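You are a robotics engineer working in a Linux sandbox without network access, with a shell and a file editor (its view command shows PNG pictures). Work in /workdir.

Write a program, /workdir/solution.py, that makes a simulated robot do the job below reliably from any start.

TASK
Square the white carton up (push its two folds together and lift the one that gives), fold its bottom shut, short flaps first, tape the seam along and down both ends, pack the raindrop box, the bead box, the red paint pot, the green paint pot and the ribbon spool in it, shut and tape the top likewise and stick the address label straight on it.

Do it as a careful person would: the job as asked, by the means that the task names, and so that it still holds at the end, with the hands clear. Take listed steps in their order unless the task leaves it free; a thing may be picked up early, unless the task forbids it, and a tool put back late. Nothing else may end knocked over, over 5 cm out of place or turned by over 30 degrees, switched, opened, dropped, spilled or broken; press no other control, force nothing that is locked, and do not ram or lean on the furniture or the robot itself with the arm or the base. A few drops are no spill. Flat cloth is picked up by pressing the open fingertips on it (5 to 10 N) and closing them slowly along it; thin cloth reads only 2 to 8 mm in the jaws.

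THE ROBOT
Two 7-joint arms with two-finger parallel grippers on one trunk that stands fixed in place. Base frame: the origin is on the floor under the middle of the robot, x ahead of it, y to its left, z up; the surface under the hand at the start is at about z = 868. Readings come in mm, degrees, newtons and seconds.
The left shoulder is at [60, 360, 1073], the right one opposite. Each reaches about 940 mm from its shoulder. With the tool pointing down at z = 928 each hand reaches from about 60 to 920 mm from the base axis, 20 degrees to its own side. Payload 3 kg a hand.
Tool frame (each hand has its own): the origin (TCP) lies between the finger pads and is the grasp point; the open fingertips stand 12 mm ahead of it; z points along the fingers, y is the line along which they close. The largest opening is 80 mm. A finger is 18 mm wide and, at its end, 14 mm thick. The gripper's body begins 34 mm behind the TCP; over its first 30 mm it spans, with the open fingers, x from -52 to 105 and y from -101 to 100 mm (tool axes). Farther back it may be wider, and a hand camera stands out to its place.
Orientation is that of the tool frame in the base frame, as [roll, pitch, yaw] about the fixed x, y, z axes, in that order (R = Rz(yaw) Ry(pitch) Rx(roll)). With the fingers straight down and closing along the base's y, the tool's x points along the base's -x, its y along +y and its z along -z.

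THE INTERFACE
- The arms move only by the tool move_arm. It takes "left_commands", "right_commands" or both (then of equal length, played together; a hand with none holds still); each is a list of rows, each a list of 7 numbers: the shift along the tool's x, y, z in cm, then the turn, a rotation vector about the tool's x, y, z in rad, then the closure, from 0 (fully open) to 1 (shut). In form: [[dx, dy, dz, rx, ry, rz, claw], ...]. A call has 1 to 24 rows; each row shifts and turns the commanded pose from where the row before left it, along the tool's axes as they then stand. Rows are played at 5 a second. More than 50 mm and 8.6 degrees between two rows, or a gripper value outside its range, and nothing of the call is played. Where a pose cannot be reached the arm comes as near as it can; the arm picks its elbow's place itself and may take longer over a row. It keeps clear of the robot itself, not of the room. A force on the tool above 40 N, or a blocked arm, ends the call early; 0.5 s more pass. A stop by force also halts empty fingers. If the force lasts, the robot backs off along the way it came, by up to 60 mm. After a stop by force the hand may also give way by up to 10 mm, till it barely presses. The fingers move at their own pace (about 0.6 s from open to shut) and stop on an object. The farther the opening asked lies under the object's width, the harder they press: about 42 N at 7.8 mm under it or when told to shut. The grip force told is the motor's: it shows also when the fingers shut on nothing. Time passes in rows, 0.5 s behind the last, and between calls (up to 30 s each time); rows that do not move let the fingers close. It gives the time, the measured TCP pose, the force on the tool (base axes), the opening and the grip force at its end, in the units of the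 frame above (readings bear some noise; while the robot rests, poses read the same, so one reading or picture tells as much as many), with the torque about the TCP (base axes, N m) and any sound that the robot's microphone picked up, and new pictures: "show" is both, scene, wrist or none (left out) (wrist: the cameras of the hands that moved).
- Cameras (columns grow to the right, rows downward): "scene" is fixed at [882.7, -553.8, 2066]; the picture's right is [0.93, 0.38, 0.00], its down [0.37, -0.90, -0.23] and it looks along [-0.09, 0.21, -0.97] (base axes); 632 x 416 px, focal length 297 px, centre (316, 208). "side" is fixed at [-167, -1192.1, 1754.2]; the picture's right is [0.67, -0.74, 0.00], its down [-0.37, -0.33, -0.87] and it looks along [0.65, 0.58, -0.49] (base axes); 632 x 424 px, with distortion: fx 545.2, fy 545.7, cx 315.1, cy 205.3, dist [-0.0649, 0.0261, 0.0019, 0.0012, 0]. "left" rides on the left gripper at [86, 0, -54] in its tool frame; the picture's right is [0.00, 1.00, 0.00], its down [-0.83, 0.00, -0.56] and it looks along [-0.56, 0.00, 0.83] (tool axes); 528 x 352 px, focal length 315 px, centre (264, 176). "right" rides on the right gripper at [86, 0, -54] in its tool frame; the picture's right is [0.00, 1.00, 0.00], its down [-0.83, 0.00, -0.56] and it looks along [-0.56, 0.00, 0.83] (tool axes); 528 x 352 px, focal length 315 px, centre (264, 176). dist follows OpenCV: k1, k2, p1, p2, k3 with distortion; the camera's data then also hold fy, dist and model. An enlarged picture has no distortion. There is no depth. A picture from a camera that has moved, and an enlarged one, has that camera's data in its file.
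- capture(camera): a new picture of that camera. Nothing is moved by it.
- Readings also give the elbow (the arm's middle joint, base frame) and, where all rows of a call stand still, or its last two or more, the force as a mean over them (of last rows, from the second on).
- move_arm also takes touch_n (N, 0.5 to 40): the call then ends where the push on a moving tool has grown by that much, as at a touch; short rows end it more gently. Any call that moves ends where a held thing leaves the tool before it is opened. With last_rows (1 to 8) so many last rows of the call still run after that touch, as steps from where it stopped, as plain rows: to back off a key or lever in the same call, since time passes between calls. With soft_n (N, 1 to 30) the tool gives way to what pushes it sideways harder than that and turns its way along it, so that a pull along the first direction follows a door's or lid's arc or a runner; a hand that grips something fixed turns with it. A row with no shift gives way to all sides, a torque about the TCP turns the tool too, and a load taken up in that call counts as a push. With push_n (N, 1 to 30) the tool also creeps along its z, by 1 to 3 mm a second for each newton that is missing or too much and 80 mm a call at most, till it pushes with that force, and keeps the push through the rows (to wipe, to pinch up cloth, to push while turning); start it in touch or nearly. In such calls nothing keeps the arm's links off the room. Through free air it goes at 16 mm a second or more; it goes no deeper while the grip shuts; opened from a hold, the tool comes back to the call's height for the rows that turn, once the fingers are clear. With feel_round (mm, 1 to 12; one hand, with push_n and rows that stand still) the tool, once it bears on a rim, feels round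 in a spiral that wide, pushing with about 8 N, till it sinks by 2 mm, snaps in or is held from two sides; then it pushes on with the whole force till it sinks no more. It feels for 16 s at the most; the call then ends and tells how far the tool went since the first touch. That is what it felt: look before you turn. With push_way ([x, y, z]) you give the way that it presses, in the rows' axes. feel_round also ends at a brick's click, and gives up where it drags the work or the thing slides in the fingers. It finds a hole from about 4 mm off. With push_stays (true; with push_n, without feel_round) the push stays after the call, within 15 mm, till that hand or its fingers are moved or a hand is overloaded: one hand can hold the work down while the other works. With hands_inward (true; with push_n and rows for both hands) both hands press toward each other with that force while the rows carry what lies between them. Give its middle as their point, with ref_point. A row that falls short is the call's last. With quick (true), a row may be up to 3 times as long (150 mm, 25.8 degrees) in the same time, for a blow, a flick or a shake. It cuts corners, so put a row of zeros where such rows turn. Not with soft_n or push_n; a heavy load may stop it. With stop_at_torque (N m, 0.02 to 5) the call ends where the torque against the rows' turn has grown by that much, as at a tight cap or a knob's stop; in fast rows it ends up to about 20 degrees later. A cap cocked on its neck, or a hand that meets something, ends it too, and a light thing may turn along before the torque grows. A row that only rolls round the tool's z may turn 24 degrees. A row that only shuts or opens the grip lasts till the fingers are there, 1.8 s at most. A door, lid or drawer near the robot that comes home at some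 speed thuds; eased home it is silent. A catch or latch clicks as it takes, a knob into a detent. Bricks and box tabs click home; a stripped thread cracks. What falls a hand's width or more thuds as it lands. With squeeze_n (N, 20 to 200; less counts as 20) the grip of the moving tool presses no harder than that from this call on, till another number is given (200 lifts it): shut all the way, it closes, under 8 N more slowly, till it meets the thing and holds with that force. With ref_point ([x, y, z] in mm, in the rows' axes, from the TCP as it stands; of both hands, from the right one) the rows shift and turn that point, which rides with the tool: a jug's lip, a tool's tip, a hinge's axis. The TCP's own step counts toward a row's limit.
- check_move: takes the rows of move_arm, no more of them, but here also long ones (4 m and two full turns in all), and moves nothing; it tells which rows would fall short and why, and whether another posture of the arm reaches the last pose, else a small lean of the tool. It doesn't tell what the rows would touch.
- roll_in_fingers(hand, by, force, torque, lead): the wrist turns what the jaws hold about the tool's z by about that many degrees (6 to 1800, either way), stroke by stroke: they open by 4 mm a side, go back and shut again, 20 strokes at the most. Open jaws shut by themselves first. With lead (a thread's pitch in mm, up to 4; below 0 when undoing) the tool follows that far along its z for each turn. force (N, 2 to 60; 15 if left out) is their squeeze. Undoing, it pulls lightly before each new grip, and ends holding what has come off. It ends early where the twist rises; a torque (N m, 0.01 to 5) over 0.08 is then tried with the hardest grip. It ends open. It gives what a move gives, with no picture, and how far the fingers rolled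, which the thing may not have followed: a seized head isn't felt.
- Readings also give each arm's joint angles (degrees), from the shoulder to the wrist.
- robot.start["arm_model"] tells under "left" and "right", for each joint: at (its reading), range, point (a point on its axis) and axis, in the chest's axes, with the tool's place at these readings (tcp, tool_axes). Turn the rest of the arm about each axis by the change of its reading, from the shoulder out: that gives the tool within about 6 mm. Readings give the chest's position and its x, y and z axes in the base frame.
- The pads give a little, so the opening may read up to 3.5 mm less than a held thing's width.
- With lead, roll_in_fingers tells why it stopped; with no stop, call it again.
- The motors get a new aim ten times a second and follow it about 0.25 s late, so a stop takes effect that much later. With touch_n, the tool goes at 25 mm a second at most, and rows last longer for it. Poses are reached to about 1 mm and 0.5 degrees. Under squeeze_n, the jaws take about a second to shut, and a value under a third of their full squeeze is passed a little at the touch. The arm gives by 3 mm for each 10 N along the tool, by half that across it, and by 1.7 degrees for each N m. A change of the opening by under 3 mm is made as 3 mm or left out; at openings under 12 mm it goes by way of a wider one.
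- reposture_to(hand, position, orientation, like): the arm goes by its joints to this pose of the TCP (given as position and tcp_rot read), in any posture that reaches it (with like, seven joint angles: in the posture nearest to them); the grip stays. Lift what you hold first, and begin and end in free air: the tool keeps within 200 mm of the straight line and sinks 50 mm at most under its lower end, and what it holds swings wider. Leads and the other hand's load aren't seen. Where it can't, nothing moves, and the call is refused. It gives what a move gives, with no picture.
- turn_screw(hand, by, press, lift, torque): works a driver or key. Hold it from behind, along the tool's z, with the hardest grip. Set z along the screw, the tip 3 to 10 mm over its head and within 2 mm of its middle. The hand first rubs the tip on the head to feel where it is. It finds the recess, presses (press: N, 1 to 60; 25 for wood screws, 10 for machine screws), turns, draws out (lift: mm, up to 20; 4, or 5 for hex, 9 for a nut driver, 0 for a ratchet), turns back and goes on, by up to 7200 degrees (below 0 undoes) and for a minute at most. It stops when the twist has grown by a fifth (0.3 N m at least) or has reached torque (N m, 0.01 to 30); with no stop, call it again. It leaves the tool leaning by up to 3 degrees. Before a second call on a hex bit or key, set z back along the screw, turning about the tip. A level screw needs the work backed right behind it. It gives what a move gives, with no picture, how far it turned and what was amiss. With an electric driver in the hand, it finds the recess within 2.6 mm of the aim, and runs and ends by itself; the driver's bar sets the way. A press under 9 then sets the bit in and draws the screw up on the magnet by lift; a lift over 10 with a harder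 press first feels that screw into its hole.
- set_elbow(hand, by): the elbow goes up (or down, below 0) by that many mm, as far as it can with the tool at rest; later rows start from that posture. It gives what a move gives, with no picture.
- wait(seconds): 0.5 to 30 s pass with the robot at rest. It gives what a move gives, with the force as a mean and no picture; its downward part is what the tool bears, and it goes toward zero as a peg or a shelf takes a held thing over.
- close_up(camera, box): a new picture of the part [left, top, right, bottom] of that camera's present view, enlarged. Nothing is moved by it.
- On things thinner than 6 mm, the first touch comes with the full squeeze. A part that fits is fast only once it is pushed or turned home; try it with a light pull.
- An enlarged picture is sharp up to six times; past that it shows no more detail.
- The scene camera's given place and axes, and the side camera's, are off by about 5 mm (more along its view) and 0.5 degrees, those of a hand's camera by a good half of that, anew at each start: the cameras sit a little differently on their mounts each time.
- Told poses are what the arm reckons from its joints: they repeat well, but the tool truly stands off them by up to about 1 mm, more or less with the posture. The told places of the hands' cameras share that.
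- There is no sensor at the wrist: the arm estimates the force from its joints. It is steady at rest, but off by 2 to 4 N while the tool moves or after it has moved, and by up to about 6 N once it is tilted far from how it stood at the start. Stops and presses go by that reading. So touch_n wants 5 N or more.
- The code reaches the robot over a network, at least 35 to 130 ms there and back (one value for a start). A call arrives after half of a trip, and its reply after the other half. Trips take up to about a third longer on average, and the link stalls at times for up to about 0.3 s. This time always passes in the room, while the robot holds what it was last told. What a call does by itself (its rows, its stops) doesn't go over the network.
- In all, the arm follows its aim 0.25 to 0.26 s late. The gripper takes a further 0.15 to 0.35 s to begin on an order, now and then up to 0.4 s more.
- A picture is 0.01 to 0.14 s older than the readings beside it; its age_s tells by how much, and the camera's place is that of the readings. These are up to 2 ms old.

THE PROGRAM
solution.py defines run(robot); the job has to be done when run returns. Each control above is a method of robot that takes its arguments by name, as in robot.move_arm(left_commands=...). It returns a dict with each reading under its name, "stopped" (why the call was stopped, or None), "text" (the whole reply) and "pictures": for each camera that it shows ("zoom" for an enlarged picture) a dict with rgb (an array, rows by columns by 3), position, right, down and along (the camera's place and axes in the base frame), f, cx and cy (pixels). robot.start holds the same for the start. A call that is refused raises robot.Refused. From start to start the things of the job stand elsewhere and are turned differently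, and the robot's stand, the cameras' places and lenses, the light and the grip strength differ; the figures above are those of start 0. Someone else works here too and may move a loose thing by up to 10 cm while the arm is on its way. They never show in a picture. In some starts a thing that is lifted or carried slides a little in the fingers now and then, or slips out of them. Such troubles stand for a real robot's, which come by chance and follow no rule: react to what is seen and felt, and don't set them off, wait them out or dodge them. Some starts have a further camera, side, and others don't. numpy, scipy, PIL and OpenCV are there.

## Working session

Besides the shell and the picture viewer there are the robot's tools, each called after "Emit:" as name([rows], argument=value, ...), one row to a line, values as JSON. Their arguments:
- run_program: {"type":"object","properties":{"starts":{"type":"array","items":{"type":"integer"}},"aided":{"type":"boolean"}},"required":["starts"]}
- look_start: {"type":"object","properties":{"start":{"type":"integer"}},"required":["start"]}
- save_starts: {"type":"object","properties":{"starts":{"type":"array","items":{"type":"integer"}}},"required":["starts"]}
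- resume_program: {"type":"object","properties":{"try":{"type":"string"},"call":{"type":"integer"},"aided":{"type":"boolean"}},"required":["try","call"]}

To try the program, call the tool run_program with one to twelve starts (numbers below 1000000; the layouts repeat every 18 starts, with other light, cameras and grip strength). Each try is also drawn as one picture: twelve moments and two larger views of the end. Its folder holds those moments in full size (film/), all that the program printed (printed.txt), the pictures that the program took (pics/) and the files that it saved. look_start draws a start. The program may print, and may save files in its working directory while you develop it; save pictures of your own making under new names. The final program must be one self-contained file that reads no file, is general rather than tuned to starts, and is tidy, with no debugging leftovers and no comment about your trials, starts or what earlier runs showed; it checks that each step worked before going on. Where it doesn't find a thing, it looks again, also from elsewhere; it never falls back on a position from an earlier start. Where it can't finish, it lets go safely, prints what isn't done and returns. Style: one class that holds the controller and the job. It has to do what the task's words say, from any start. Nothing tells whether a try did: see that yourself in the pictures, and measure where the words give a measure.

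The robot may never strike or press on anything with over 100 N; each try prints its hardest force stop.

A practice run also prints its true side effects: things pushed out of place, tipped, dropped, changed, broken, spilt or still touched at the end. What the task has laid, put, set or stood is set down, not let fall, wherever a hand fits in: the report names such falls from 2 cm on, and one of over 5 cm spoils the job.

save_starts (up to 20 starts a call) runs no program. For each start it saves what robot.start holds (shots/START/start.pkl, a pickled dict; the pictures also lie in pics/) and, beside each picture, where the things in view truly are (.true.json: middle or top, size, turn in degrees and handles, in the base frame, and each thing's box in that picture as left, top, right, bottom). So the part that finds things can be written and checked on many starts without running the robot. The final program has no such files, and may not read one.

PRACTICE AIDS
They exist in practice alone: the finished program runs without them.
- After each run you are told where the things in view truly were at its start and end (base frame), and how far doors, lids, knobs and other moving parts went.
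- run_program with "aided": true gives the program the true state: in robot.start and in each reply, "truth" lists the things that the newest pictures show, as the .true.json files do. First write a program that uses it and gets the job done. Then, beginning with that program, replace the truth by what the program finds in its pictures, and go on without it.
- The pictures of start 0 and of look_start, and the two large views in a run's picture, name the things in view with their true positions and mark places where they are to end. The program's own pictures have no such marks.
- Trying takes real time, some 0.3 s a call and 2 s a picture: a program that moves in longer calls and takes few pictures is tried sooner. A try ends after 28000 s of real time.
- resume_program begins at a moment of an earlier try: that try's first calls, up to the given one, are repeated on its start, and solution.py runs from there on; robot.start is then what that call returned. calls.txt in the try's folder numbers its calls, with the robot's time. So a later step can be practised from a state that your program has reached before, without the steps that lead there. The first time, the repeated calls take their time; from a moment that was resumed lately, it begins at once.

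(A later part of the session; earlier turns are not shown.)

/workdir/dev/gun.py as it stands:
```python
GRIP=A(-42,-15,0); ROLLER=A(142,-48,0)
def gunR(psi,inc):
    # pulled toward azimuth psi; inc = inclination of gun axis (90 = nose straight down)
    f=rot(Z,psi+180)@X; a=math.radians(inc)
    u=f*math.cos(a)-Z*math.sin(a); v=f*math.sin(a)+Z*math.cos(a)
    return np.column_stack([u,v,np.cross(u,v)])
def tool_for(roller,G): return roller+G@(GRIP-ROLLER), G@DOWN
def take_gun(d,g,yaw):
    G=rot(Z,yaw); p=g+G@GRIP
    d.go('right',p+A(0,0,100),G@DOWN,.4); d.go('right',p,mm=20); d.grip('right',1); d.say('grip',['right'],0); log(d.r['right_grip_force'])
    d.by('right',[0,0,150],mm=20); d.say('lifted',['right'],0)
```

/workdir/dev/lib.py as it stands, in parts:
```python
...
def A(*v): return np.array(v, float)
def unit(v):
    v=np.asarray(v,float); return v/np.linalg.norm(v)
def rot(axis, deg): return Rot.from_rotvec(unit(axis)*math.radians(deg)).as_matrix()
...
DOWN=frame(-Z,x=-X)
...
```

View /workdir/pics/s.png

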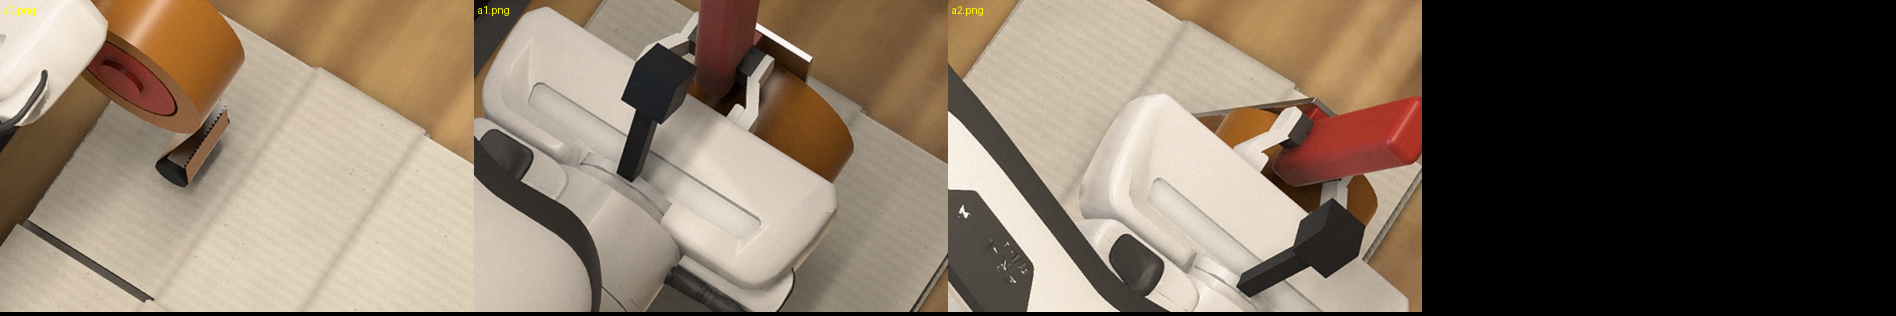

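```bash
cd /workdir/dev
cat > kin.py <<'E'
from lib import *
class Arm:
    def __init__(s,start,h):
        m=start['arm_model'][h]; s.h=h
        s.c=A(*start['chest position']); s.at=np.radians(m['at']); s.lo,s.hi=np.radians(m['range']).T
        s.P=np.array(m['point'])+s.c; s.W=np.array([unit(a) for a in m['axis']]); s.t=A(*m['tcp'])+s.c
        s.R=Rot.from_matrix(np.array(m['tool_axes']).T).as_matrix()
        s.K=np.array([[[0,-w[2],w[1]],[w[2],0,-w[0]],[-w[1],w[0],0]] for w in s.W]); s.K2=s.K@s.K
    def fk(s,q):
        d=q-s.at; E=np.eye(3)+np.sin(d)[:,None,None]*s.K+(1-np.cos(d))[:,None,None]*s.K2
        R=np.eye(3); t=np.zeros(3); P=np.empty((7,3)); W=np.empty((7,3))
        for i in range(7):
            P[i]=R@s.P[i]+t; W[i]=R@s.W[i]
            R=R@E[i]; t=P[i]-R@s.P[i]
        return R@s.t+t,R@s.R,P,W
    def ik(s,p,R,q,it=30,margin=3,centre=0.0):
        q=q.copy(); lo=s.lo+math.radians(margin); hi=s.hi-math.radians(margin)
        for k in range(it):
            t,M,P,W=s.fk(q)
            e=np.r_[(p-t)/300,Rot.from_matrix(R@M.T).as_rotvec()]
            if np.abs(e).max()<5e-4 and (k>2 or not centre): break
            J=np.vstack([np.cross(W,t-P).T/300,W.T])
            free=np.ones(7)
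            for _ in range(3):
                Jf=J*free; G=Jf.T@np.linalg.inv(Jf@Jf.T+2e-4*np.eye(6)); dq=G@e
                if centre and k<3:
                    u=(q-(lo+hi)/2)/(hi-lo)*2; dq=dq+(np.eye(7)-G@Jf)@(-centre*u**5*free)
                bad=((q+dq<lo)&(dq<0)|(q+dq>hi)&(dq>0))&(free>0)&((q<=lo+1e-3)|(q>=hi-1e-3))
                if not bad.any(): break
                free[bad]=0
            q=np.clip(q+dq*min(1,.3/(np.abs(dq).max()+1e-9)),lo,hi)
        t,M,P,W=s.fk(q)
        return q,np.linalg.norm(p-t),math.degrees(Rot.from_matrix(R@M.T).magnitude())
    def margin(s,q): return np.degrees(np.minimum(q-s.lo,s.hi-q))
    def sols(s,p,R,n=40,seed=0):
        rng=np.random.default_rng(seed); out=[]
        for i in range(n):
            q,e,a=s.ik(p,R,s.lo+(s.hi-s.lo)*rng.uniform(.1,.9,7),60)
            if e<1 and a<.5: out.append(q)
        return out
    def follow(s,q,poses,centre=.15):
        p,R=s.fk(q)[:2]; qs=[q]; worst=0
        for p1,R1 in poses:
            rv=Rot.from_matrix(R.T@R1).as_rotvec(); k=max(1,int(max(np.linalg.norm(p1-p)/30,np.linalg.norm(rv)/.12))+1)
            for j in range(1,k+1):
                q,e,a=s.ik(p+(p1-p)*j/k,R@Rot.from_rotvec(rv*j/k).as_matrix(),q,centre=centre); worst=max(worst,e+3*a); qs.append(q)
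            p,R=p1,R1
        return np.array(qs),worst
if __name__=='__main__':
    st=pickle.load(open('../shots/8/start.pkl','rb')); a=Arm(st,'right')
    for q in ([45.9,-21.8,-54.9,111.0,-125.5,-8.0,-56.2],[-14.6,19.2,-19.3,110.1,72.7,119.3,0.4]): print(a.fk(np.radians(q))[0],a.fk(np.radians(q))[2][[2,3]])
    for q4 in (6,20,27,60,150,165,174):
        q=a.at.copy(); q[3]=math.radians(q4); P=a.fk(q)[2]; print(q4,np.linalg.norm(P[4]-P[0]))
    exec(open('gun.py').read())
    G=rot(Z,10); p=A(569,-716,897)+G@GRIP
    qs,w=a.follow(a.at,[(p+A(0,0,100),G@DOWN),(p,G@DOWN),(p+A(0,0,150),G@DOWN),(A(500,-600,1150),G@DOWN),tool_for(A(680,-430,960),gunR(180,45))]); print(np.degrees(qs[-1]),w)
E
python3 kin.py
```

```text
[ 639.8 -420.1 1350. ] [[ -21.7 -444.2 1366.4]
 [  57.4 -459.5 1383.9]]
[ 572.9 -430.7 1113.6] [[ 160.6 -386.1 1371.4]
 [ 224.9 -431.  1345.7]]
6 707.7820313834217
20 718.2100042923282
27 719.44692319399
60 689.640760768909
150 346.8576466568501
165 263.7402185337759
174 212.56407772670954
[-10.9  19.4 -23.4 110.1  73.3 119.8   0.2] 0.0005927762667839262
```

```bash
cd /workdir; ls; cd dev; ls; cat lib.py; cat mk.sh; cat L
```

```text
__pycache__
dev
pics
runs
shots
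solution.py
start0
summ.py
L
e1.py
e2.py
e3.py
e4.py
e5.py
e6.py
e7.py
e8.py
gun.py
gunmeas.py
handview.py
kin.py
lib.py
maps.py
mk.sh
sheet.py
import math, json, pickle
import numpy as np, cv2
from PIL import Image
from scipy.spatial.transform import Rotation as Rot

def A(*v): return np.array(v, float)
def unit(v):
    v=np.asarray(v,float); return v/np.linalg.norm(v)
def rot(axis, deg): return Rot.from_rotvec(unit(axis)*math.radians(deg)).as_matrix()
X,Y,Z=np.eye(3)
def frame(z, x=None, y=None):
    z=unit(z)
    if x is not None:
        x=unit(np.asarray(x,float)-z*np.dot(x,z)); y=np.cross(z,x)
    else:
        y=unit(np.asarray(y,float)-z*np.dot(y,z)); x=np.cross(y,z)
    return np.column_stack([x,y,z])
DOWN=frame(-Z,x=-X)
def down(yaw): return rot(Z,yaw)@DOWN
CAM_AT=A(86,0,-54); CAM_R=np.column_stack([Y,A(-.8267,0,-.5627),A(-.5627,0,.8267)])
np.set_printoptions(precision=1,suppress=True,linewidth=160)

_log=None
def log(*a):
    global _log
    if _log is None: _log=open('log.txt','w')
    print(*a,file=_log,flush=True)

class Dev:
    def __init__(s, robot):
        s.robot=robot; s.r=robot.start; s.truth={}
        s.cmd={}; s.claw={}; s.stale=set()
        s.note(robot.start)
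        for h in ('left','right'):
            s.cmd[h]=s.pose(h)
            s.claw[h]=1.0 if s.r[h+'_grip_force']>1 else round(1-s.r[h+'_gripper_width']/80,3)
        s.n=0
    def note(s,r):
        if 'left_position' in r: s.r=r
        for t in r.get('truth') or []: s.truth[t['name']]=t
        return r
    def pose(s,h):
        return A(*s.r[h+'_position']), Rot.from_euler('xyz',s.r[h+'_tcp_rot'],degrees=True).as_matrix()
    def force(s,h): return A(*s.r[h+'_ft_force'])
    def say(s,tag,hands=('left','right'),parts=True):
        out=f"{tag} t={s.r['time_s']}"
        for h in hands:
            out+=f" | {h[0]} p{A(*s.r[h+'_position'])} F{s.force(h)} T{np.round(s.r[h+'_ft_torque'],2).tolist()} w{s.r[h+'_gripper_width']}"
        if s.r.get('stopped'): out+=' STOP '+str(s.r['stopped'])[:70]
        for k in s.r:
            if 'sound' in k or 'heard' in k or 'micro' in k: out+=f' {k}={s.r[k]}'
        log(out+(s.ptxt() if parts else ''))
    def joints(s,h): log('  q',h,s.r[h+'_joint angles'],'elbow',s.r[h+'_elbow'])
    def path(s,left=None,right=None,mm=40,deg=8,rest=0,**kw):
        """way points: (p,R) or (p,R,claw); None keeps"""
        way={h:w for h,w in (('left',left),('right',right)) if w is not None}
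        n=max(len(w) for w in way.values())
        at={h:(s.cmd[h][0],s.cmd[h][1],s.claw[h]) for h in way}
        rows={h:[] for h in way}; ends={h:[] for h in way}
        for i in range(n):
            to={}
            for h,w in way.items():
                t=tuple(w[min(i,len(w)-1)])+(None,None)
                to[h]=tuple(at[h][k] if t[k] is None else t[k] for k in range(3))
            k=1
            for h in way:
                k=max(k,math.ceil(np.linalg.norm(to[h][0]-at[h][0])/mm-1e-6),math.ceil(math.degrees(Rot.from_matrix(at[h][1].T@to[h][1]).magnitude())/deg-1e-6))
            for h in way:
                p0,R0,c0=at[h]; p1,R1,c1=to[h]
                rv=Rot.from_matrix(R0.T@R1).as_rotvec()/k; R=R0
                for j in range(k):
                    d=R.T@(p1-p0)/k/10
                    rows[h].append([*map(float,d),*map(float,rv),float(c1)])
                    R=R@Rot.from_rotvec(rv).as_matrix()
                    ends[h].append((p0+(p1-p0)*(j+1)/k,R,c1))
                at[h]=to[h]
        for h in way:
            rows[h]+=[[0,0,0,0,0,0,float(at[h][2])]]*rest; ends[h]+=[at[h]]*rest
        m=len(next(iter(rows.values())))
        for i in range(0,m,24):
            r=s.note(s.robot.move_arm(**{h+'_commands':rows[h][i:i+24] for h in way},**kw))
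            for h in way:
                e=ends[h][min(i+24,m)-1]; s.cmd[h]=(e[0],e[1]); s.claw[h]=e[2]
                if r['stopped'] or 'push_n' in kw or 'soft_n' in kw or 'short' in r['text']: s.cmd[h]=s.pose(h); s.stale.add(h)
                elif h in s.stale and i+24>=m and np.linalg.norm(s.force(h))<3.5: s.cmd[h]=s.pose(h); s.stale.discard(h)
            if 'short' in r['text']: log('  SHORT',[l for l in r['text'].split('\n') if 'short' in l])
            if r['stopped']: break
        return r
    def go(s,h,p=None,R=None,claw=None,**kw): return s.path(**{h:[(None if p is None else np.asarray(p,float),R,claw)]},**kw)
    def by(s,h,d,**kw): return s.go(h,s.cmd[h][0]+np.asarray(d,float),**kw)
    def grip(s,h,claw,**kw): return s.go(h,claw=claw,rest=2,**kw)
    def sync(s,h): s.cmd[h]=s.pose(h)
    def repose(s,h,p,R,like=None):
        kw={} if like is None else {'like':[float(v) for v in like]}
        r=s.note(s.robot.reposture_to(hand=h,position=[float(v) for v in p],orientation=Rot.from_matrix(R).as_euler('xyz',degrees=True).tolist(),**kw)); s.sync(h); return r
    def save(s,pic,name):
        if name:
            Image.fromarray(pic['rgb']).save(name+'.png')
            pickle.dump({**pic,'read':{k:v for k,v in s.r.items() if k not in('pictures','truth','text')},'truth':s.truth},open(name+'.pkl','wb'))
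        return pic
    def shot(s,cam,name=None):
        r=s.note(s.robot.capture(camera=cam)); return s.save(r['pictures'][cam],name)
    def zoom(s,cam,box,name=None):
        r=s.note(s.robot.close_up(camera=cam,box=[int(v) for v in box])); return s.save(r['pictures']['zoom'],name)
    def zoom_at(s,cam,p,mm,name=None):
        if not hasattr(s,'cams'): s.cams={}
        if cam in('left','right'):
            t,R=s.pose(cam); M=R@CAM_R
            c=dict(position=t+R@CAM_AT,right=M[:,0],down=M[:,1],along=M[:,2],f=315,cx=264,cy=176); W,H=528,352
        else:
            if cam not in s.cams: s.cams[cam]=s.robot.start['pictures'].get(cam) or s.shot(cam)
            c=s.cams[cam]; H,W=c['rgb'].shape[:2]
        u,v=project(c,p); w=mm/2*c['f']/np.dot(np.asarray(p)-c['position'],c['along'])
        w=min(w,W/2-1,H*.75-1)
        u=np.clip(u,w,W-w); v=np.clip(v,w/1.5,H-w/1.5)
        return s.zoom(cam,[u-w,v-w/1.5,u+w,v+w/1.5],name)
    def view(s,target,dist,az,el):
        along=A(math.cos(math.radians(el))*math.cos(math.radians(az)),math.cos(math.radians(el))*math.sin(math.radians(az)),-math.sin(math.radians(el)))
        right=A(math.sin(math.radians(az)),-math.cos(math.radians(az)),0)*-1
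        M=np.column_stack([right,np.cross(along,right),along]); R=M@CAM_R.T
        R=Rot.from_matrix(R).as_matrix()
        return np.asarray(target,float)-along*dist-R@CAM_AT,R
    def parts(s,tag=''): log(tag+s.ptxt())
    def ptxt(s):
        o=' |'
        for n,t in s.truth.items():
            if n=='white carton': o+=f" C{t['centre']} y{t['yaw']} t{t['tilt']}"
            elif n=='white carton inside': o+=f" in{t['top']} y{t['yaw']}"
            elif 'now' in t: o+=' '+''.join(w[0] for w in n.split()[2:])+f"={t['now']:.0f}"
        return o

def project(c,p):
    d=np.asarray(p,float)-c['position']; z=d@c['along']
    return np.stack([c['cx']+c['f']*(d@c['right'])/z,c['cy']+c['f']*(d@c['down'])/z],-1)
def ray(c,u,v): return unit(np.asarray(c['along'])+np.asarray(c['right'])*(u-c['cx'])/c['f']+np.asarray(c['down'])*(v-c['cy'])/c['f'])
def onz(c,u,v,z):
    d=ray(c,u,v); return c['position']+d*(z-c['position'][2])/d[2]
def tri(*obs):
    M=np.zeros((3,3)); b=np.zeros(3)
    for c,u,v in obs:
        d=ray(c,u,v); P=np.eye(3)-np.outer(d,d); M+=P; b+=P@c['position']
    return np.linalg.solve(M,b)
#!/bin/bash
cd /workdir/dev; cat lib.py "$@" > ../solution.py; python3 -m py_compile ../solution.py
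#!/bin/bash
cat $(ls -d /workdir/runs/* | tail -1)/log.txt | sed 's/ [a-z]*f=-\?0\b//g; s/ rw=[-0-9]*//; s/ d=0//' | if [ "$1" = T ]; then cat; else sed 's/ T\[[^]]*\]//g; s/ in\[[^]]*\] y[-0-9.]*//'; fi | sed 's/  */ /g' | cut -c1-230
```

```bash
cd /workdir/dev; cat gun.py; cat e4.py; cat kin.py; cat sheet.py; ls /workdir/tries 2>/dev/null || ls /workdir
```

```text
GRIP=A(-42,-15,0); ROLLER=A(142,-48,0)
def gunR(psi,inc):
    # pulled toward azimuth psi; inc = inclination of gun axis (90 = nose straight down)
    f=rot(Z,psi+180)@X; a=math.radians(inc)
    u=f*math.cos(a)-Z*math.sin(a); v=f*math.sin(a)+Z*math.cos(a)
    return np.column_stack([u,v,np.cross(u,v)])
def tool_for(roller,G): return roller+G@(GRIP-ROLLER), G@DOWN
def take_gun(d,g,yaw):
    G=rot(Z,yaw); p=g+G@GRIP
    d.go('right',p+A(0,0,100),G@DOWN,.4); d.go('right',p,mm=20); d.grip('right',1); d.say('grip',['right'],0); log(d.r['right_grip_force'])
    d.by('right',[0,0,150],mm=20); d.say('lifted',['right'],0)
def run(robot):
    d=Dev(robot)
    d.go('right',A(560,-380,920),DOWN,0.0)
    d.go('right',A(560,-380,880),touch_n=6,mm=10)
    d.by('right',[-60,10,0],mm=15,push_n=6)
    d.by('right',[0,0,80]); d.shot('scene')
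    C=A(*d.truth['white carton']['centre']); x=C[0]
    yl=C[1]+115; yr=C[1]-315
    def RL(ph): return rot(X,-ph)@down(90)
    RR=down(90)
    d.repose('left',A(x,yl+30,1000),RL(5))
    d.path(left=[(A(x,yl+22,960),RL(5),.5)],right=[(A(x,yr-22,960),RR,.5)])
    d.path(left=[(A(x,yl+22,883.5),)],right=[(A(x,yr-22,884),)],mm=20); d.joints('left')
    d.path(left=[(A(x,yl+10,883.5),)],right=[(A(x,yr-10,884),)],mm=10)
    for i in range(12):
        f=(d.force('left')[1]-d.force('right')[1])/2
        if f>24: break
        s=np.clip((25-f)*.15,.4,2); d.path(left=[(d.cmd['left'][0]+A(0,-s,0),)],right=[(d.cmd['right'][0]+A(0,s,0),)])
    d.say('squeeze')
    p0=d.cmd['right'][0]; piv=p0+A(0,200,-7); l0=d.cmd['left'][0]
    def arc(th,off=0,dz=0):
        t=math.radians(th); return piv+A(0,-200*math.cos(t)+off,200*math.sin(t)+dz)
    def Lp(ph,up=0): return (l0+A(0,3+ph*.14,ph*.045+up),RL(ph))
    for th,ph in ((5,5),(10,5),(20,15),(30,30),(45,45),(60,52),(75,52)):
        d.path(right=[(arc(th,-min(th-5,15)*.3,-max(th-20,0)*.2),)],left=[Lp(ph) if th>10 else (l0,)],mm=8,deg=3); d.say(f'arc {th}')
        if d.truth['white carton left wall']['now']<th-15: return
    d.zoom_at('side',A(x,-320,950),700,'a1')
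    d.path(left=[Lp(72,30)],mm=5,deg=3); d.say('tilt')
    for th in (85,90,80,70,90,105,90,80,70,60):
        d.go('right',arc(th,-4,-(th-20)*.2),mm=10); d.say(f'arc {th}',['right'])
    d.note(robot.wait(seconds=10)); d.parts()
    d.zoom_at('side',A(x,-320,950),700,'a3')
from lib import *
class Arm:
    def __init__(s,start,h):
        m=start['arm_model'][h]; s.h=h
        s.c=A(*start['chest position']); s.at=np.radians(m['at']); s.lo,s.hi=np.radians(m['range']).T
        s.P=np.array(m['point'])+s.c; s.W=np.array([unit(a) for a in m['axis']]); s.t=A(*m['tcp'])+s.c
        s.R=Rot.from_matrix(np.array(m['tool_axes']).T).as_matrix()
        s.K=np.array([[[0,-w[2],w[1]],[w[2],0,-w[0]],[-w[1],w[0],0]] for w in s.W]); s.K2=s.K@s.K
    def fk(s,q):
        d=q-s.at; E=np.eye(3)+np.sin(d)[:,None,None]*s.K+(1-np.cos(d))[:,None,None]*s.K2
        R=np.eye(3); t=np.zeros(3); P=np.empty((7,3)); W=np.empty((7,3))
        for i in range(7):
            P[i]=R@s.P[i]+t; W[i]=R@s.W[i]
            R=R@E[i]; t=P[i]-R@s.P[i]
        return R@s.t+t,R@s.R,P,W
    def ik(s,p,R,q,it=30,margin=3,centre=0.0):
        q=q.copy(); lo=s.lo+math.radians(margin); hi=s.hi-math.radians(margin)
        for k in range(it):
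            t,M,P,W=s.fk(q)
            e=np.r_[(p-t)/300,Rot.from_matrix(R@M.T).as_rotvec()]
            if np.abs(e).max()<5e-4 and (k>2 or not centre): break
            J=np.vstack([np.cross(W,t-P).T/300,W.T])
            free=np.ones(7)
            for _ in range(3):
                Jf=J*free; G=Jf.T@np.linalg.inv(Jf@Jf.T+2e-4*np.eye(6)); dq=G@e
                if centre and k<3:
                    u=(q-(lo+hi)/2)/(hi-lo)*2; dq=dq+(np.eye(7)-G@Jf)@(-centre*u**5*free)
                bad=((q+dq<lo)&(dq<0)|(q+dq>hi)&(dq>0))&(free>0)&((q<=lo+1e-3)|(q>=hi-1e-3))
                if not bad.any(): break
                free[bad]=0
            q=np.clip(q+dq*min(1,.3/(np.abs(dq).max()+1e-9)),lo,hi)
        t,M,P,W=s.fk(q)
        return q,np.linalg.norm(p-t),math.degrees(Rot.from_matrix(R@M.T).magnitude())
    def margin(s,q): return np.degrees(np.minimum(q-s.lo,s.hi-q))
    def sols(s,p,R,n=40,seed=0):
        rng=np.random.default_rng(seed); out=[]
        for i in range(n):
            q,e,a=s.ik(p,R,s.lo+(s.hi-s.lo)*rng.uniform(.1,.9,7),60)
            if e<1 and a<.5: out.append(q)
        return out
    def follow(s,q,poses,centre=.15):
        p,R=s.fk(q)[:2]; qs=[q]; worst=0
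        for p1,R1 in poses:
            rv=Rot.from_matrix(R.T@R1).as_rotvec(); k=max(1,int(max(np.linalg.norm(p1-p)/30,np.linalg.norm(rv)/.12))+1)
            for j in range(1,k+1):
                q,e,a=s.ik(p+(p1-p)*j/k,R@Rot.from_rotvec(rv*j/k).as_matrix(),q,centre=centre); worst=max(worst,e+3*a); qs.append(q)
            p,R=p1,R1
        return np.array(qs),worst
if __name__=='__main__':
    st=pickle.load(open('../shots/8/start.pkl','rb')); a=Arm(st,'right')
    for q in ([45.9,-21.8,-54.9,111.0,-125.5,-8.0,-56.2],[-14.6,19.2,-19.3,110.1,72.7,119.3,0.4]): print(a.fk(np.radians(q))[0],a.fk(np.radians(q))[2][[2,3]])
    for q4 in (6,20,27,60,150,165,174):
        q=a.at.copy(); q[3]=math.radians(q4); P=a.fk(q)[2]; print(q4,np.linalg.norm(P[4]-P[0]))
    exec(open('gun.py').read())
    G=rot(Z,10); p=A(569,-716,897)+G@GRIP
    qs,w=a.follow(a.at,[(p+A(0,0,100),G@DOWN),(p,G@DOWN),(p+A(0,0,150),G@DOWN),(A(500,-600,1150),G@DOWN),tool_for(A(680,-430,960),gunR(180,45))]); print(np.degrees(qs[-1]),w)
import sys,glob
from PIL import Image, ImageDraw
run=sorted(glob.glob('/workdir/runs/*'))[-1] if sys.argv[1]=='-' else glob.glob(f'/workdir/runs/{sys.argv[1]}*')[0]
cols=int(sys.argv[2]); names=[]
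for a in sys.argv[3:]: names+=sorted(glob.glob(f'{run}/{a}.png'))
w,h=(632,421) if cols<=3 else (474,316)
W=Image.new('RGB',(w*cols,h*((len(names)+cols-1)//cols)))
for i,n in enumerate(names):
    im=Image.open(n).convert('RGB'); 
    if im.size[0]>w: im=im.resize((w,int(im.size[1]*w/im.size[0])),Image.LANCZOS)
    ImageDraw.Draw(im).text((4,4),n.split('/')[-1],fill=(255,255,0)); W.paste(im,(w*(i%cols),h*(i//cols)))
W.save('/workdir/pics/s.png'); print(run,W.size)
__pycache__
dev
pics
runs
shots
solution.py
start0
summ.py
```

View /workdir/start0/pics/000_scene.png

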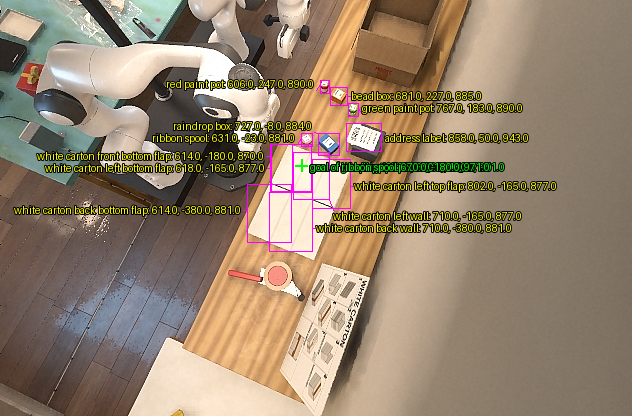

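```bash
cd /workdir/runs; ls; cat 012_start8/calls.txt | cut -c1-150; cat 012_start8/log.txt | cut -c1-330; ls 012_start8; python3 -c "
import pickle
s=pickle.load(open('/workdir/shots/8/start.pkl','rb'))
print(s['arm_model'])
"; cat /workdir/shots/8/pics/*scene.true.json | head -c 5000
```

```text
002_start0
003_start0
004_start8
005_start8
006_start8
007_start8
008_start8
009_start8
010_start8
011_start8
012_start8
013_start8
014_start8
015_start8
016_start8
017_start8
1 2.0 s move_arm
2 3.9 s move_arm
3 5.5 s move_arm
4 6.4 s move_arm
5 6.5 s capture
6 10.2 s reposture_to
7 13.1 s move_arm
8 14.5 s move_arm
9 15.4 s move_arm
10 16.2 s move_arm
11 16.9 s move_arm
12 17.7 s move_arm
13 18.4 s move_arm
14 19.1 s move_arm
15 19.9 s move_arm
16 20.6 s move_arm
17 21.4 s move_arm
18 22.1 s move_arm
19 23.1 s move_arm
20 24.2 s move_arm
21 25.8 s move_arm
22 27.3 s move_arm
23 29.4 s move_arm
24 31.3 s move_arm
25 33.3 s move_arm
26 33.3 s close_up
27 35.4 s move_arm
28 36.8 s move_arm
29 37.7 s move_arm
30 39.0 s move_arm
31 40.4 s move_arm
32 42.4 s move_arm
33 44.1 s move_arm
34 45.8 s move_arm
35 47.2 s move_arm
36 48.5 s move_arm
37 49.9 s move_arm
38 60.4 s wait
39 60.5 s close_up
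  q left [-80.0, -57.0, 114.7, 99.7, 63.4, 62.8, 102.7] elbow [85.0, 67.0, 1215.9]
squeeze t=22.1 | l p[ 507.2 -147.1  883.3] F[-1.6 26.3  4.3] T[0.08, 0.03, -0.38] w40.3 | r p[ 503.9 -593.3  885.3] F[  3.  -25.3  -0.7] T[-0.18, 0.35, -0.05] w40.0 | C[506.0, -271.0, 870.0] y-91.0 t0 in[467.0, -270.0, 971.0] y-91.0 lbf=0 bbf=0 fbf=0 lw=2 bw=178 ltf=0 btf=0 ftf=0
arc 5 t=23.1 | l p[ 507.2 -146.6  883.3] F[-1.3 26.3  3.9] T[0.09, -0.05, -0.39] w40.3 | r p[ 504.4 -592.3  896.5] F[  1.1 -25.3  -0.4] T[-0.29, 0.12, -0.09] w40.0 | C[507.0, -270.0, 870.0] y-91.0 t0 in[467.0, -270.0, 971.0] y-91.0 lbf=0 bbf=0 fbf=0 lw=6 bw=174 ltf=0 btf=0 ftf=0
arc 10 t=24.2 | l p[ 507.2 -146.7  883.3] F[-0.9 26.2  3.8] T[0.08, 0.02, -0.37] w40.3 | r p[ 505.2 -590.2  914.6] F[  2.4 -22.7   1.3] T[-0.12, 0.29, 0.14] w40.3 | C[507.0, -271.0, 870.0] y-91.0 t0 in[467.0, -270.0, 971.0] y-91.0 lbf=0 bbf=0 fbf=0 lw=11 bw=169 ltf=0 btf=0 ftf=0
arc 20 t=25.8 | l p[ 505.7 -144.9  883. ] F[-0.4 16.  -1.1] T[-0.02, -0.09, -0.21] w40.0 | r p[ 505.2 -581.7  947.7] F[  1.8 -16.4   3.5] T[-0.17, 0.26, -0.01] w40.3 | C[506.0, -271.0, 870.0] y-91.0 t0 in[466.0, -271.0, 972.0] y-91.0 lbf=0 bbf=0 fbf=0 lw=21 bw=159 ltf=0 btf=0 ftf=0
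arc 30 t=27.3 | l p[ 506.1 -143.   884.4] F[-0.4 14.2 -1.5] T[0.05, -0.18, -0.36] w40.3 | r p[ 505.1 -567.   979.3] F[  1.5 -13.    4.9] T[-0.25, 0.21, 0.07] w40.3 | C[506.0, -271.0, 873.0] y-91.0 t1 in[466.0, -273.0, 974.0] y-91.0 lbf=0 bbf=0 fbf=0 lw=32 bw=148 ltf=0 btf=0 ftf=0
arc 45 t=29.4 | l p[ 505.2 -142.9  885.2] F[-0.9 10.5 -1.2] T[-0.38, -0.05, 0.0] w40.0 | r p[ 505.  -532.1 1017. ] F[ 0.2 -6.2  4.5] T[-0.09, -0.02, 0.03] w40.0 | C[506.0, -272.0, 875.0] y-90.0 t3 in[466.0, -276.0, 977.0] y-90.0 lbf=0 bbf=0 fbf=0 lw=50 bw=130 ltf=0 btf=0 ftf=0
arc 60 t=31.3 | l p[ 503.9 -144.6  884.4] F[ 1.1  4.  -1.2] T[-0.23, 0.0, 0.07] w40.0 | r p[ 505.4 -489.7 1043.2] F[ 0.5 -3.1  1.7] T[0.12, 0.13, 0.1] w40.0 | C[505.0, -274.0, 876.0] y-90.0 t3 in[465.0, -279.0, 977.0] y-90.0 lbf=0 bbf=0 fbf=0 lw=66 bw=114 ltf=0 btf=0 ftf=0
arc 75 t=33.3 | l p[ 503.8 -144.7  884.4] F[ 1.1  4.  -1.3] T[-0.27, -0.03, 0.07] w40.0 | r p[ 505.2 -441.2 1061. ] F[ 0.4 -2.   2.4] T[0.06, 0.17, 0.02] w40.0 | C[505.0, -274.0, 876.0] y-90.0 t3 in[465.0, -280.0, 978.0] y-90.0 lbf=0 bbf=0 fbf=0 lw=82 bw=98 ltf=0 btf=0 ftf=0
tilt t=35.4 | l p[ 504.1 -142.7  916.4] F[ 0.8  0.7 -2.6] T[-0.48, -0.09, 0.05] w40.0 | r p[ 505.  -441.1 1059.2] F[ 0.9 -1.  -0.8] T[-0.05, 0.08, 0.07] w40.0 | C[505.0, -268.0, 894.0] y-90.0 t12 in[465.0, -290.0, 994.0] y-90.0 lbf=0 bbf=0 fbf=0 lw=88 bw=92 ltf=0 btf=0 ftf=0 rtf=-0 rbf=-0
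arc 85 t=36.8 | r p[ 505.3 -406.  1065.1] F[ 0.8 -1.2  5.9] T[0.12, 0.34, 0.13] w40.0 | C[505.0, -268.0, 894.0] y-90.0 t12 in[465.0, -290.0, 994.0] y-90.0 lbf=0 bbf=0 fbf=0 lw=99 bw=81 ltf=0 btf=0 ftf=0 rtf=-0 rbf=-0
arc 90 t=37.7 | r p[ 505.1 -388.1 1062.2] F[ 0.2 -2.5 -0.7] T[0.11, 0.0, 0.16] w40.0 | C[505.0, -269.0, 894.0] y-90.0 t12 in[465.0, -290.0, 994.0] y-90.0 lbf=0 bbf=0 fbf=0 lw=104 bw=76 ltf=0 btf=0 ftf=0 rtf=-0 rbf=-0
arc 80 t=39.0 | r p[ 504.7 -423.1 1061.5] F[ 1.1 -0.2 -1. ] T[0.01, 0.14, 0.26] w40.0 | C[505.0, -268.0, 894.0] y-90.0 t12 in[465.0, -290.0, 994.0] y-90.0 lbf=0 bbf=0 fbf=0 lw=94 bw=86 ltf=0 btf=0 ftf=0 rtf=-0 rbf=-0
arc 70 t=40.4 | r p[ 504.6 -457.1 1054.6] F[ 0.9  0.5 -0.3] T[-0.18, 0.13, 0.08] w40.0 | C[505.0, -268.0, 894.0] y-90.0 t12 in[465.0, -290.0, 993.0] y-90.0 lbf=0 bbf=0 fbf=0 lw=84 bw=96 ltf=0 btf=0 ftf=0 rtf=-0 rbf=-0
arc 90 t=42.4 | r p[ 504.5 -388.5 1062.3] F[-0.1 -0.3 -0.2] T[-0.09, 0.03, 0.18] w40.0 | C[505.0, -269.0, 894.0] y-90.0 t12 in[465.0, -291.0, 994.0] y-90.0 lbf=0 bbf=0 fbf=0 lw=104 bw=76 ltf=0 btf=0 ftf=0 rtf=-0 rbf=-0
arc 105 t=44.1 | r p[ 505.  -335.9 1053.6] F[ 1.2 -1.1  0.2] T[-0.1, 0.22, 0.15] w40.0 | C[505.0, -275.0, 896.0] y-90.0 t13 in[465.0, -298.0, 995.0] y-90.0 lbf=0 bbf=0 fbf=0 lw=124 bw=56 ltf=0 btf=0 ftf=0 rtf=-0 rbf=-0
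arc 90 t=45.8 | r p[ 504.8 -388.  1062.8] F[ 0.9 -0.1 -0.8] T[-0.08, 0.15, 0.11] w40.0 | C[505.0, -291.0, 870.0] y-90.0 t0 in[465.0, -291.0, 971.0] y-90.0 lbf=0 bbf=0 fbf=0 lw=99 bw=81 ltf=0 btf=0 ftf=0 rtf=-0 rbf=-0
arc 80 t=47.2 | r p[ 504.5 -423.1 1061.8] F[ 0.6 -1.2 -1.9] T[0.08, 0.05, 0.19] w40.0 | C[505.0, -291.0, 870.0] y-90.0 t0 in[465.0, -290.0, 971.0] y-90.0 lbf=0 bbf=0 fbf=0 lw=88 bw=92 ltf=0 btf=0 ftf=0 rtf=-0 rbf=-0
arc 70 t=48.5 | r p[ 505.3 -456.7 1054.2] F[ 1.4  0.2 -0.6] T[-0.05, 0.25, 0.17] w40.0 | C[505.0, -290.0, 870.0] y-90.0 t0 in[465.0, -290.0, 971.0] y-90.0 lbf=0 bbf=0 fbf=0 lw=79 bw=101 ltf=0 btf=0 ftf=0 rtf=-0 rbf=-0
arc 60 t=49.9 | r p[ 504.6 -488.4 1041.2] F[ 0.3  0.3 -1.6] T[-0.2, 0.08, 0.14] w40.0 | C[505.0, -290.0, 870.0] y-90.0 t0 in[465.0, -290.0, 971.0] y-90.0 lbf=0 bbf=0 fbf=0 lw=69 bw=111 ltf=0 btf=0 ftf=0 rtf=-0 rbf=-0
 | C[505.0, -290.0, 870.0] y-90.0 t0 in[465.0, -290.0, 971.0] y-90.0 lbf=0 bbf=0 fbf=0 lw=69 bw=111 ltf=0 btf=0 ftf=0 rtf=-0 rbf=-0
a1.pkl
a1.png
a3.pkl
a3.png
calls.txt
film
film.png
log.txt
pics
printed.txt
solution.py
{'left': {'at': [21.6, -8.03, 5.25, 115.91, 0.77, 72.01, 26.57], 'range': [[-164.0, 164.0], [-99.0, 99.0], [-164.0, 164.0], [6.0, 174.0], [-164.0, 164.0], [-33.0, 179.0], [-209.0, 119.0]], 'point': [[60.0, 360.0, 0.0], [60.0, 360.0, 0.0], [18.9, 376.3, 312.9], [91.8, 339.3, 324.4], [440.8, 163.6, 284.8], [440.8, 163.6, 284.8], [519.7, 124.1, 178.0]], 'axis': [[0.0, 0.0, -1.0], [0.3681, 0.9298, 0.0], [0.1299, -0.0514, -0.9902], [0.4508, 0.8925, 0.0128], [-0.8511, 0.4255, 0.3074], [0.4472, 0.8944, 0.0], [-0.0013, 0.0006, 1.0]], 'slides': [False, False, False, False, False, False, False], 'tcp': [519.8, 124.1, 78.0], 'tool_axes': [[-1.0, -0.0001, -0.0013], [-0.0001, 1.0, -0.0006], [0.0013, -0.0006, -1.0]]},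 'right': {'at': [2.63, -28.1, -2.53, 131.6, -1.26, 76.56, 0.65], 'range': [[-164.0, 164.0], [-99.0, 99.0], [-164.0, 164.0], [6.0, 174.0], [-164.0, 164.0], [-33.0, 179.0], [-209.0, 119.0]], 'point': [[60.0, -360.0, 0.0], [60.0, -360.0, 0.0], [-88.7, -366.8, 278.8], [-15.9, -367.1, 317.6], [376.8, -364.2, 308.0], [376.8, -364.2, 308.0], [464.6, -363.2, 200.9]], 'axis': [[0.0, 0.0, 1.0], [-0.0459, 0.9989, 0.0], [-0.4705, -0.0216, 0.8821], [-0.0069, 0.9998, 0.0208], [0.9722, 0.0116, -0.2337], [-0.012, 0.9999, -0.0006], [-0.0014, -0.0006, -1.0]], 'slides': [False, False, False, False, False, False, False], 'tcp': [464.5, -363.3, 100.9], 'tool_axes': [[-1.0, -0.0007, 0.0014], [-0.0007, 1.0, -0.0006], [-0.0014, -0.0006, -1.0]]}}
{"time_s": 0.0, "things": [{"name": "white carton", "centre": [560.0, -280.0, 870.0], "size": [230.0, 91.0, 4.0], "yaw": -90.0, "tilt": 0, "foot_top_z": [868.0, 871.0]}, {"name": "raindrop box", "centre": [450.0, 10.0, 884.0], "size": [50.0, 80.0, 32.0], "yaw": -150.0, "tilt": 0, "foot_top_z": [868.0, 900.0], "box": [328, 87, 341, 110]}, {"name": "white carton inside", "top": [520.0, -280.0, 971.0], "size": [218.0, 188.0], "yaw": -90.0}, {"name": "bead box", "centre": [606.0, -15.0, 885.0], "size": [45.0, 60.0, 35.0], "yaw": -148.0, "tilt": 0, "foot_top_z": [868.0, 903.0], "box": [359, 114, 372, 132]}, {"name": "red paint pot", "centre": [426.0, 121.0, 890.0], "size": [40.0, 40.0, 45.0], "yaw": 10.0, "tilt": 0, "foot_top_z": [868.0, 913.0], "box": [339, 67, 350, 82]}, {"name": "green paint pot", "centre": [607.0, 82.0, 890.0], "size": [40.0, 40.0, 45.0], "yaw": 20.0, "tilt": 0, "foot_top_z": [868.0, 913.0], "box": [372, 96, 384, 111]}, {"name": "ribbon spool", "centre": [508.0, 117.0, 881.0], "size": [48.0, 48.0, 26.0], "yaw": 32.0, "tilt": 0, "foot_top_z":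 [868.0, 894.0], "box": [355, 79, 367, 93]}, {"name": "address label", "centre": [708.0, -50.0, 943.0], "size": [92.0, 120.0, 0.0], "yaw": -90.0, "tilt": 0, "foot_top_z": [943.0, 944.0], "box": [366, 119, 406, 155]}, {"name": "white carton left bottom flap", "centre": [468.0, -265.0, 877.0], "handles": [[425.0, -297.0, 878.0]], "moves": "turns", "axis": [0.0, -1.0, 0.03], "pivot": [518.0, -265.0, 877.0], "now": 0.0, "shut_open": [90.0, 0.0], "box": [275, 130, 325, 183]}, {"name": "white carton back bottom flap", "centre": [464.0, -480.0, 881.0], "handles": [[421.0, -517.0, 881.0]], "moves": "turns", "axis": [0.0, -1.0, 0.0], "pivot": [514.0, -480.0, 881.0], "now": 0.0, "shut_open": [90.0, 0.0], "box": [238, 170, 295, 233]}, {"name": "white carton front bottom flap", "centre": [464.0, -280.0, 870.0], "handles": [[421.0, -243.0, 870.0]], "moves": "turns", "axis": [0.0, 1.0, 0.0], "pivot": [514.0, -280.0, 870.0], "now": 0.0, "shut_open": [90.0, 0.0], "box": [274, 130, 303, 183]}, {"name": "white carton left wall", "centre": [560.0, -265.0, 877.0], "moves": "turns", "axis": [-1.0, 0.0, 0.0], "pivot": [560.0, -365.0, 879.0], "now": 2.0, "shut_open": [90.0, 0.0], "box": [297, 143, 344, 195]}, {"name": "white carton back wall", "centre": [560.0, -480.0, 881.0], "moves": "turns", "axis": [-1.0, 0.0, 0.0], "pivot": [560.0, -595.0, 879.0], "now": 178.0, "shut_open": [90.0, 0.0], "box": [260, 183, 316, 248]}, {"name": "white carton left top flap", "centre": [652.0, -265.0, 877.0], "handles": [[695.0, -265.0, 877.0]], "moves": "turns", "axis": [0.0, 1.0, -0.03], "pivot": [602.0, -265.0, 877.0], "now": 0.0, "shut_open": [90.0, 0.0], "box": [316, 155, 365, 209]}, {"name": "white carton back top flap", "centre": [656.0, -480.0, 881.0], "handles": [[699.0, -480.0, 881.0]], "moves": "turns",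 "axis": [0.0, 1.0, 0.0], "pivot": [606.0, -480.0, 881.0], "now": 0.0, "shut_open": [90.0, 0.0], "box": [282, 197, 338, 262]}, {"name": "white carton front top flap", "centre": [656.0, -280.0, 870.0], "handles": [[699.0, -280.0, 870.0]], "moves": "turns", "axis": [0.0, -1.0, 0.0], "pivot": [606.0, -280.0, 870.0], "now": 0.0, "shut_open": [90.0, 0.0], "box": [316, 168, 366, 215]}]}
```

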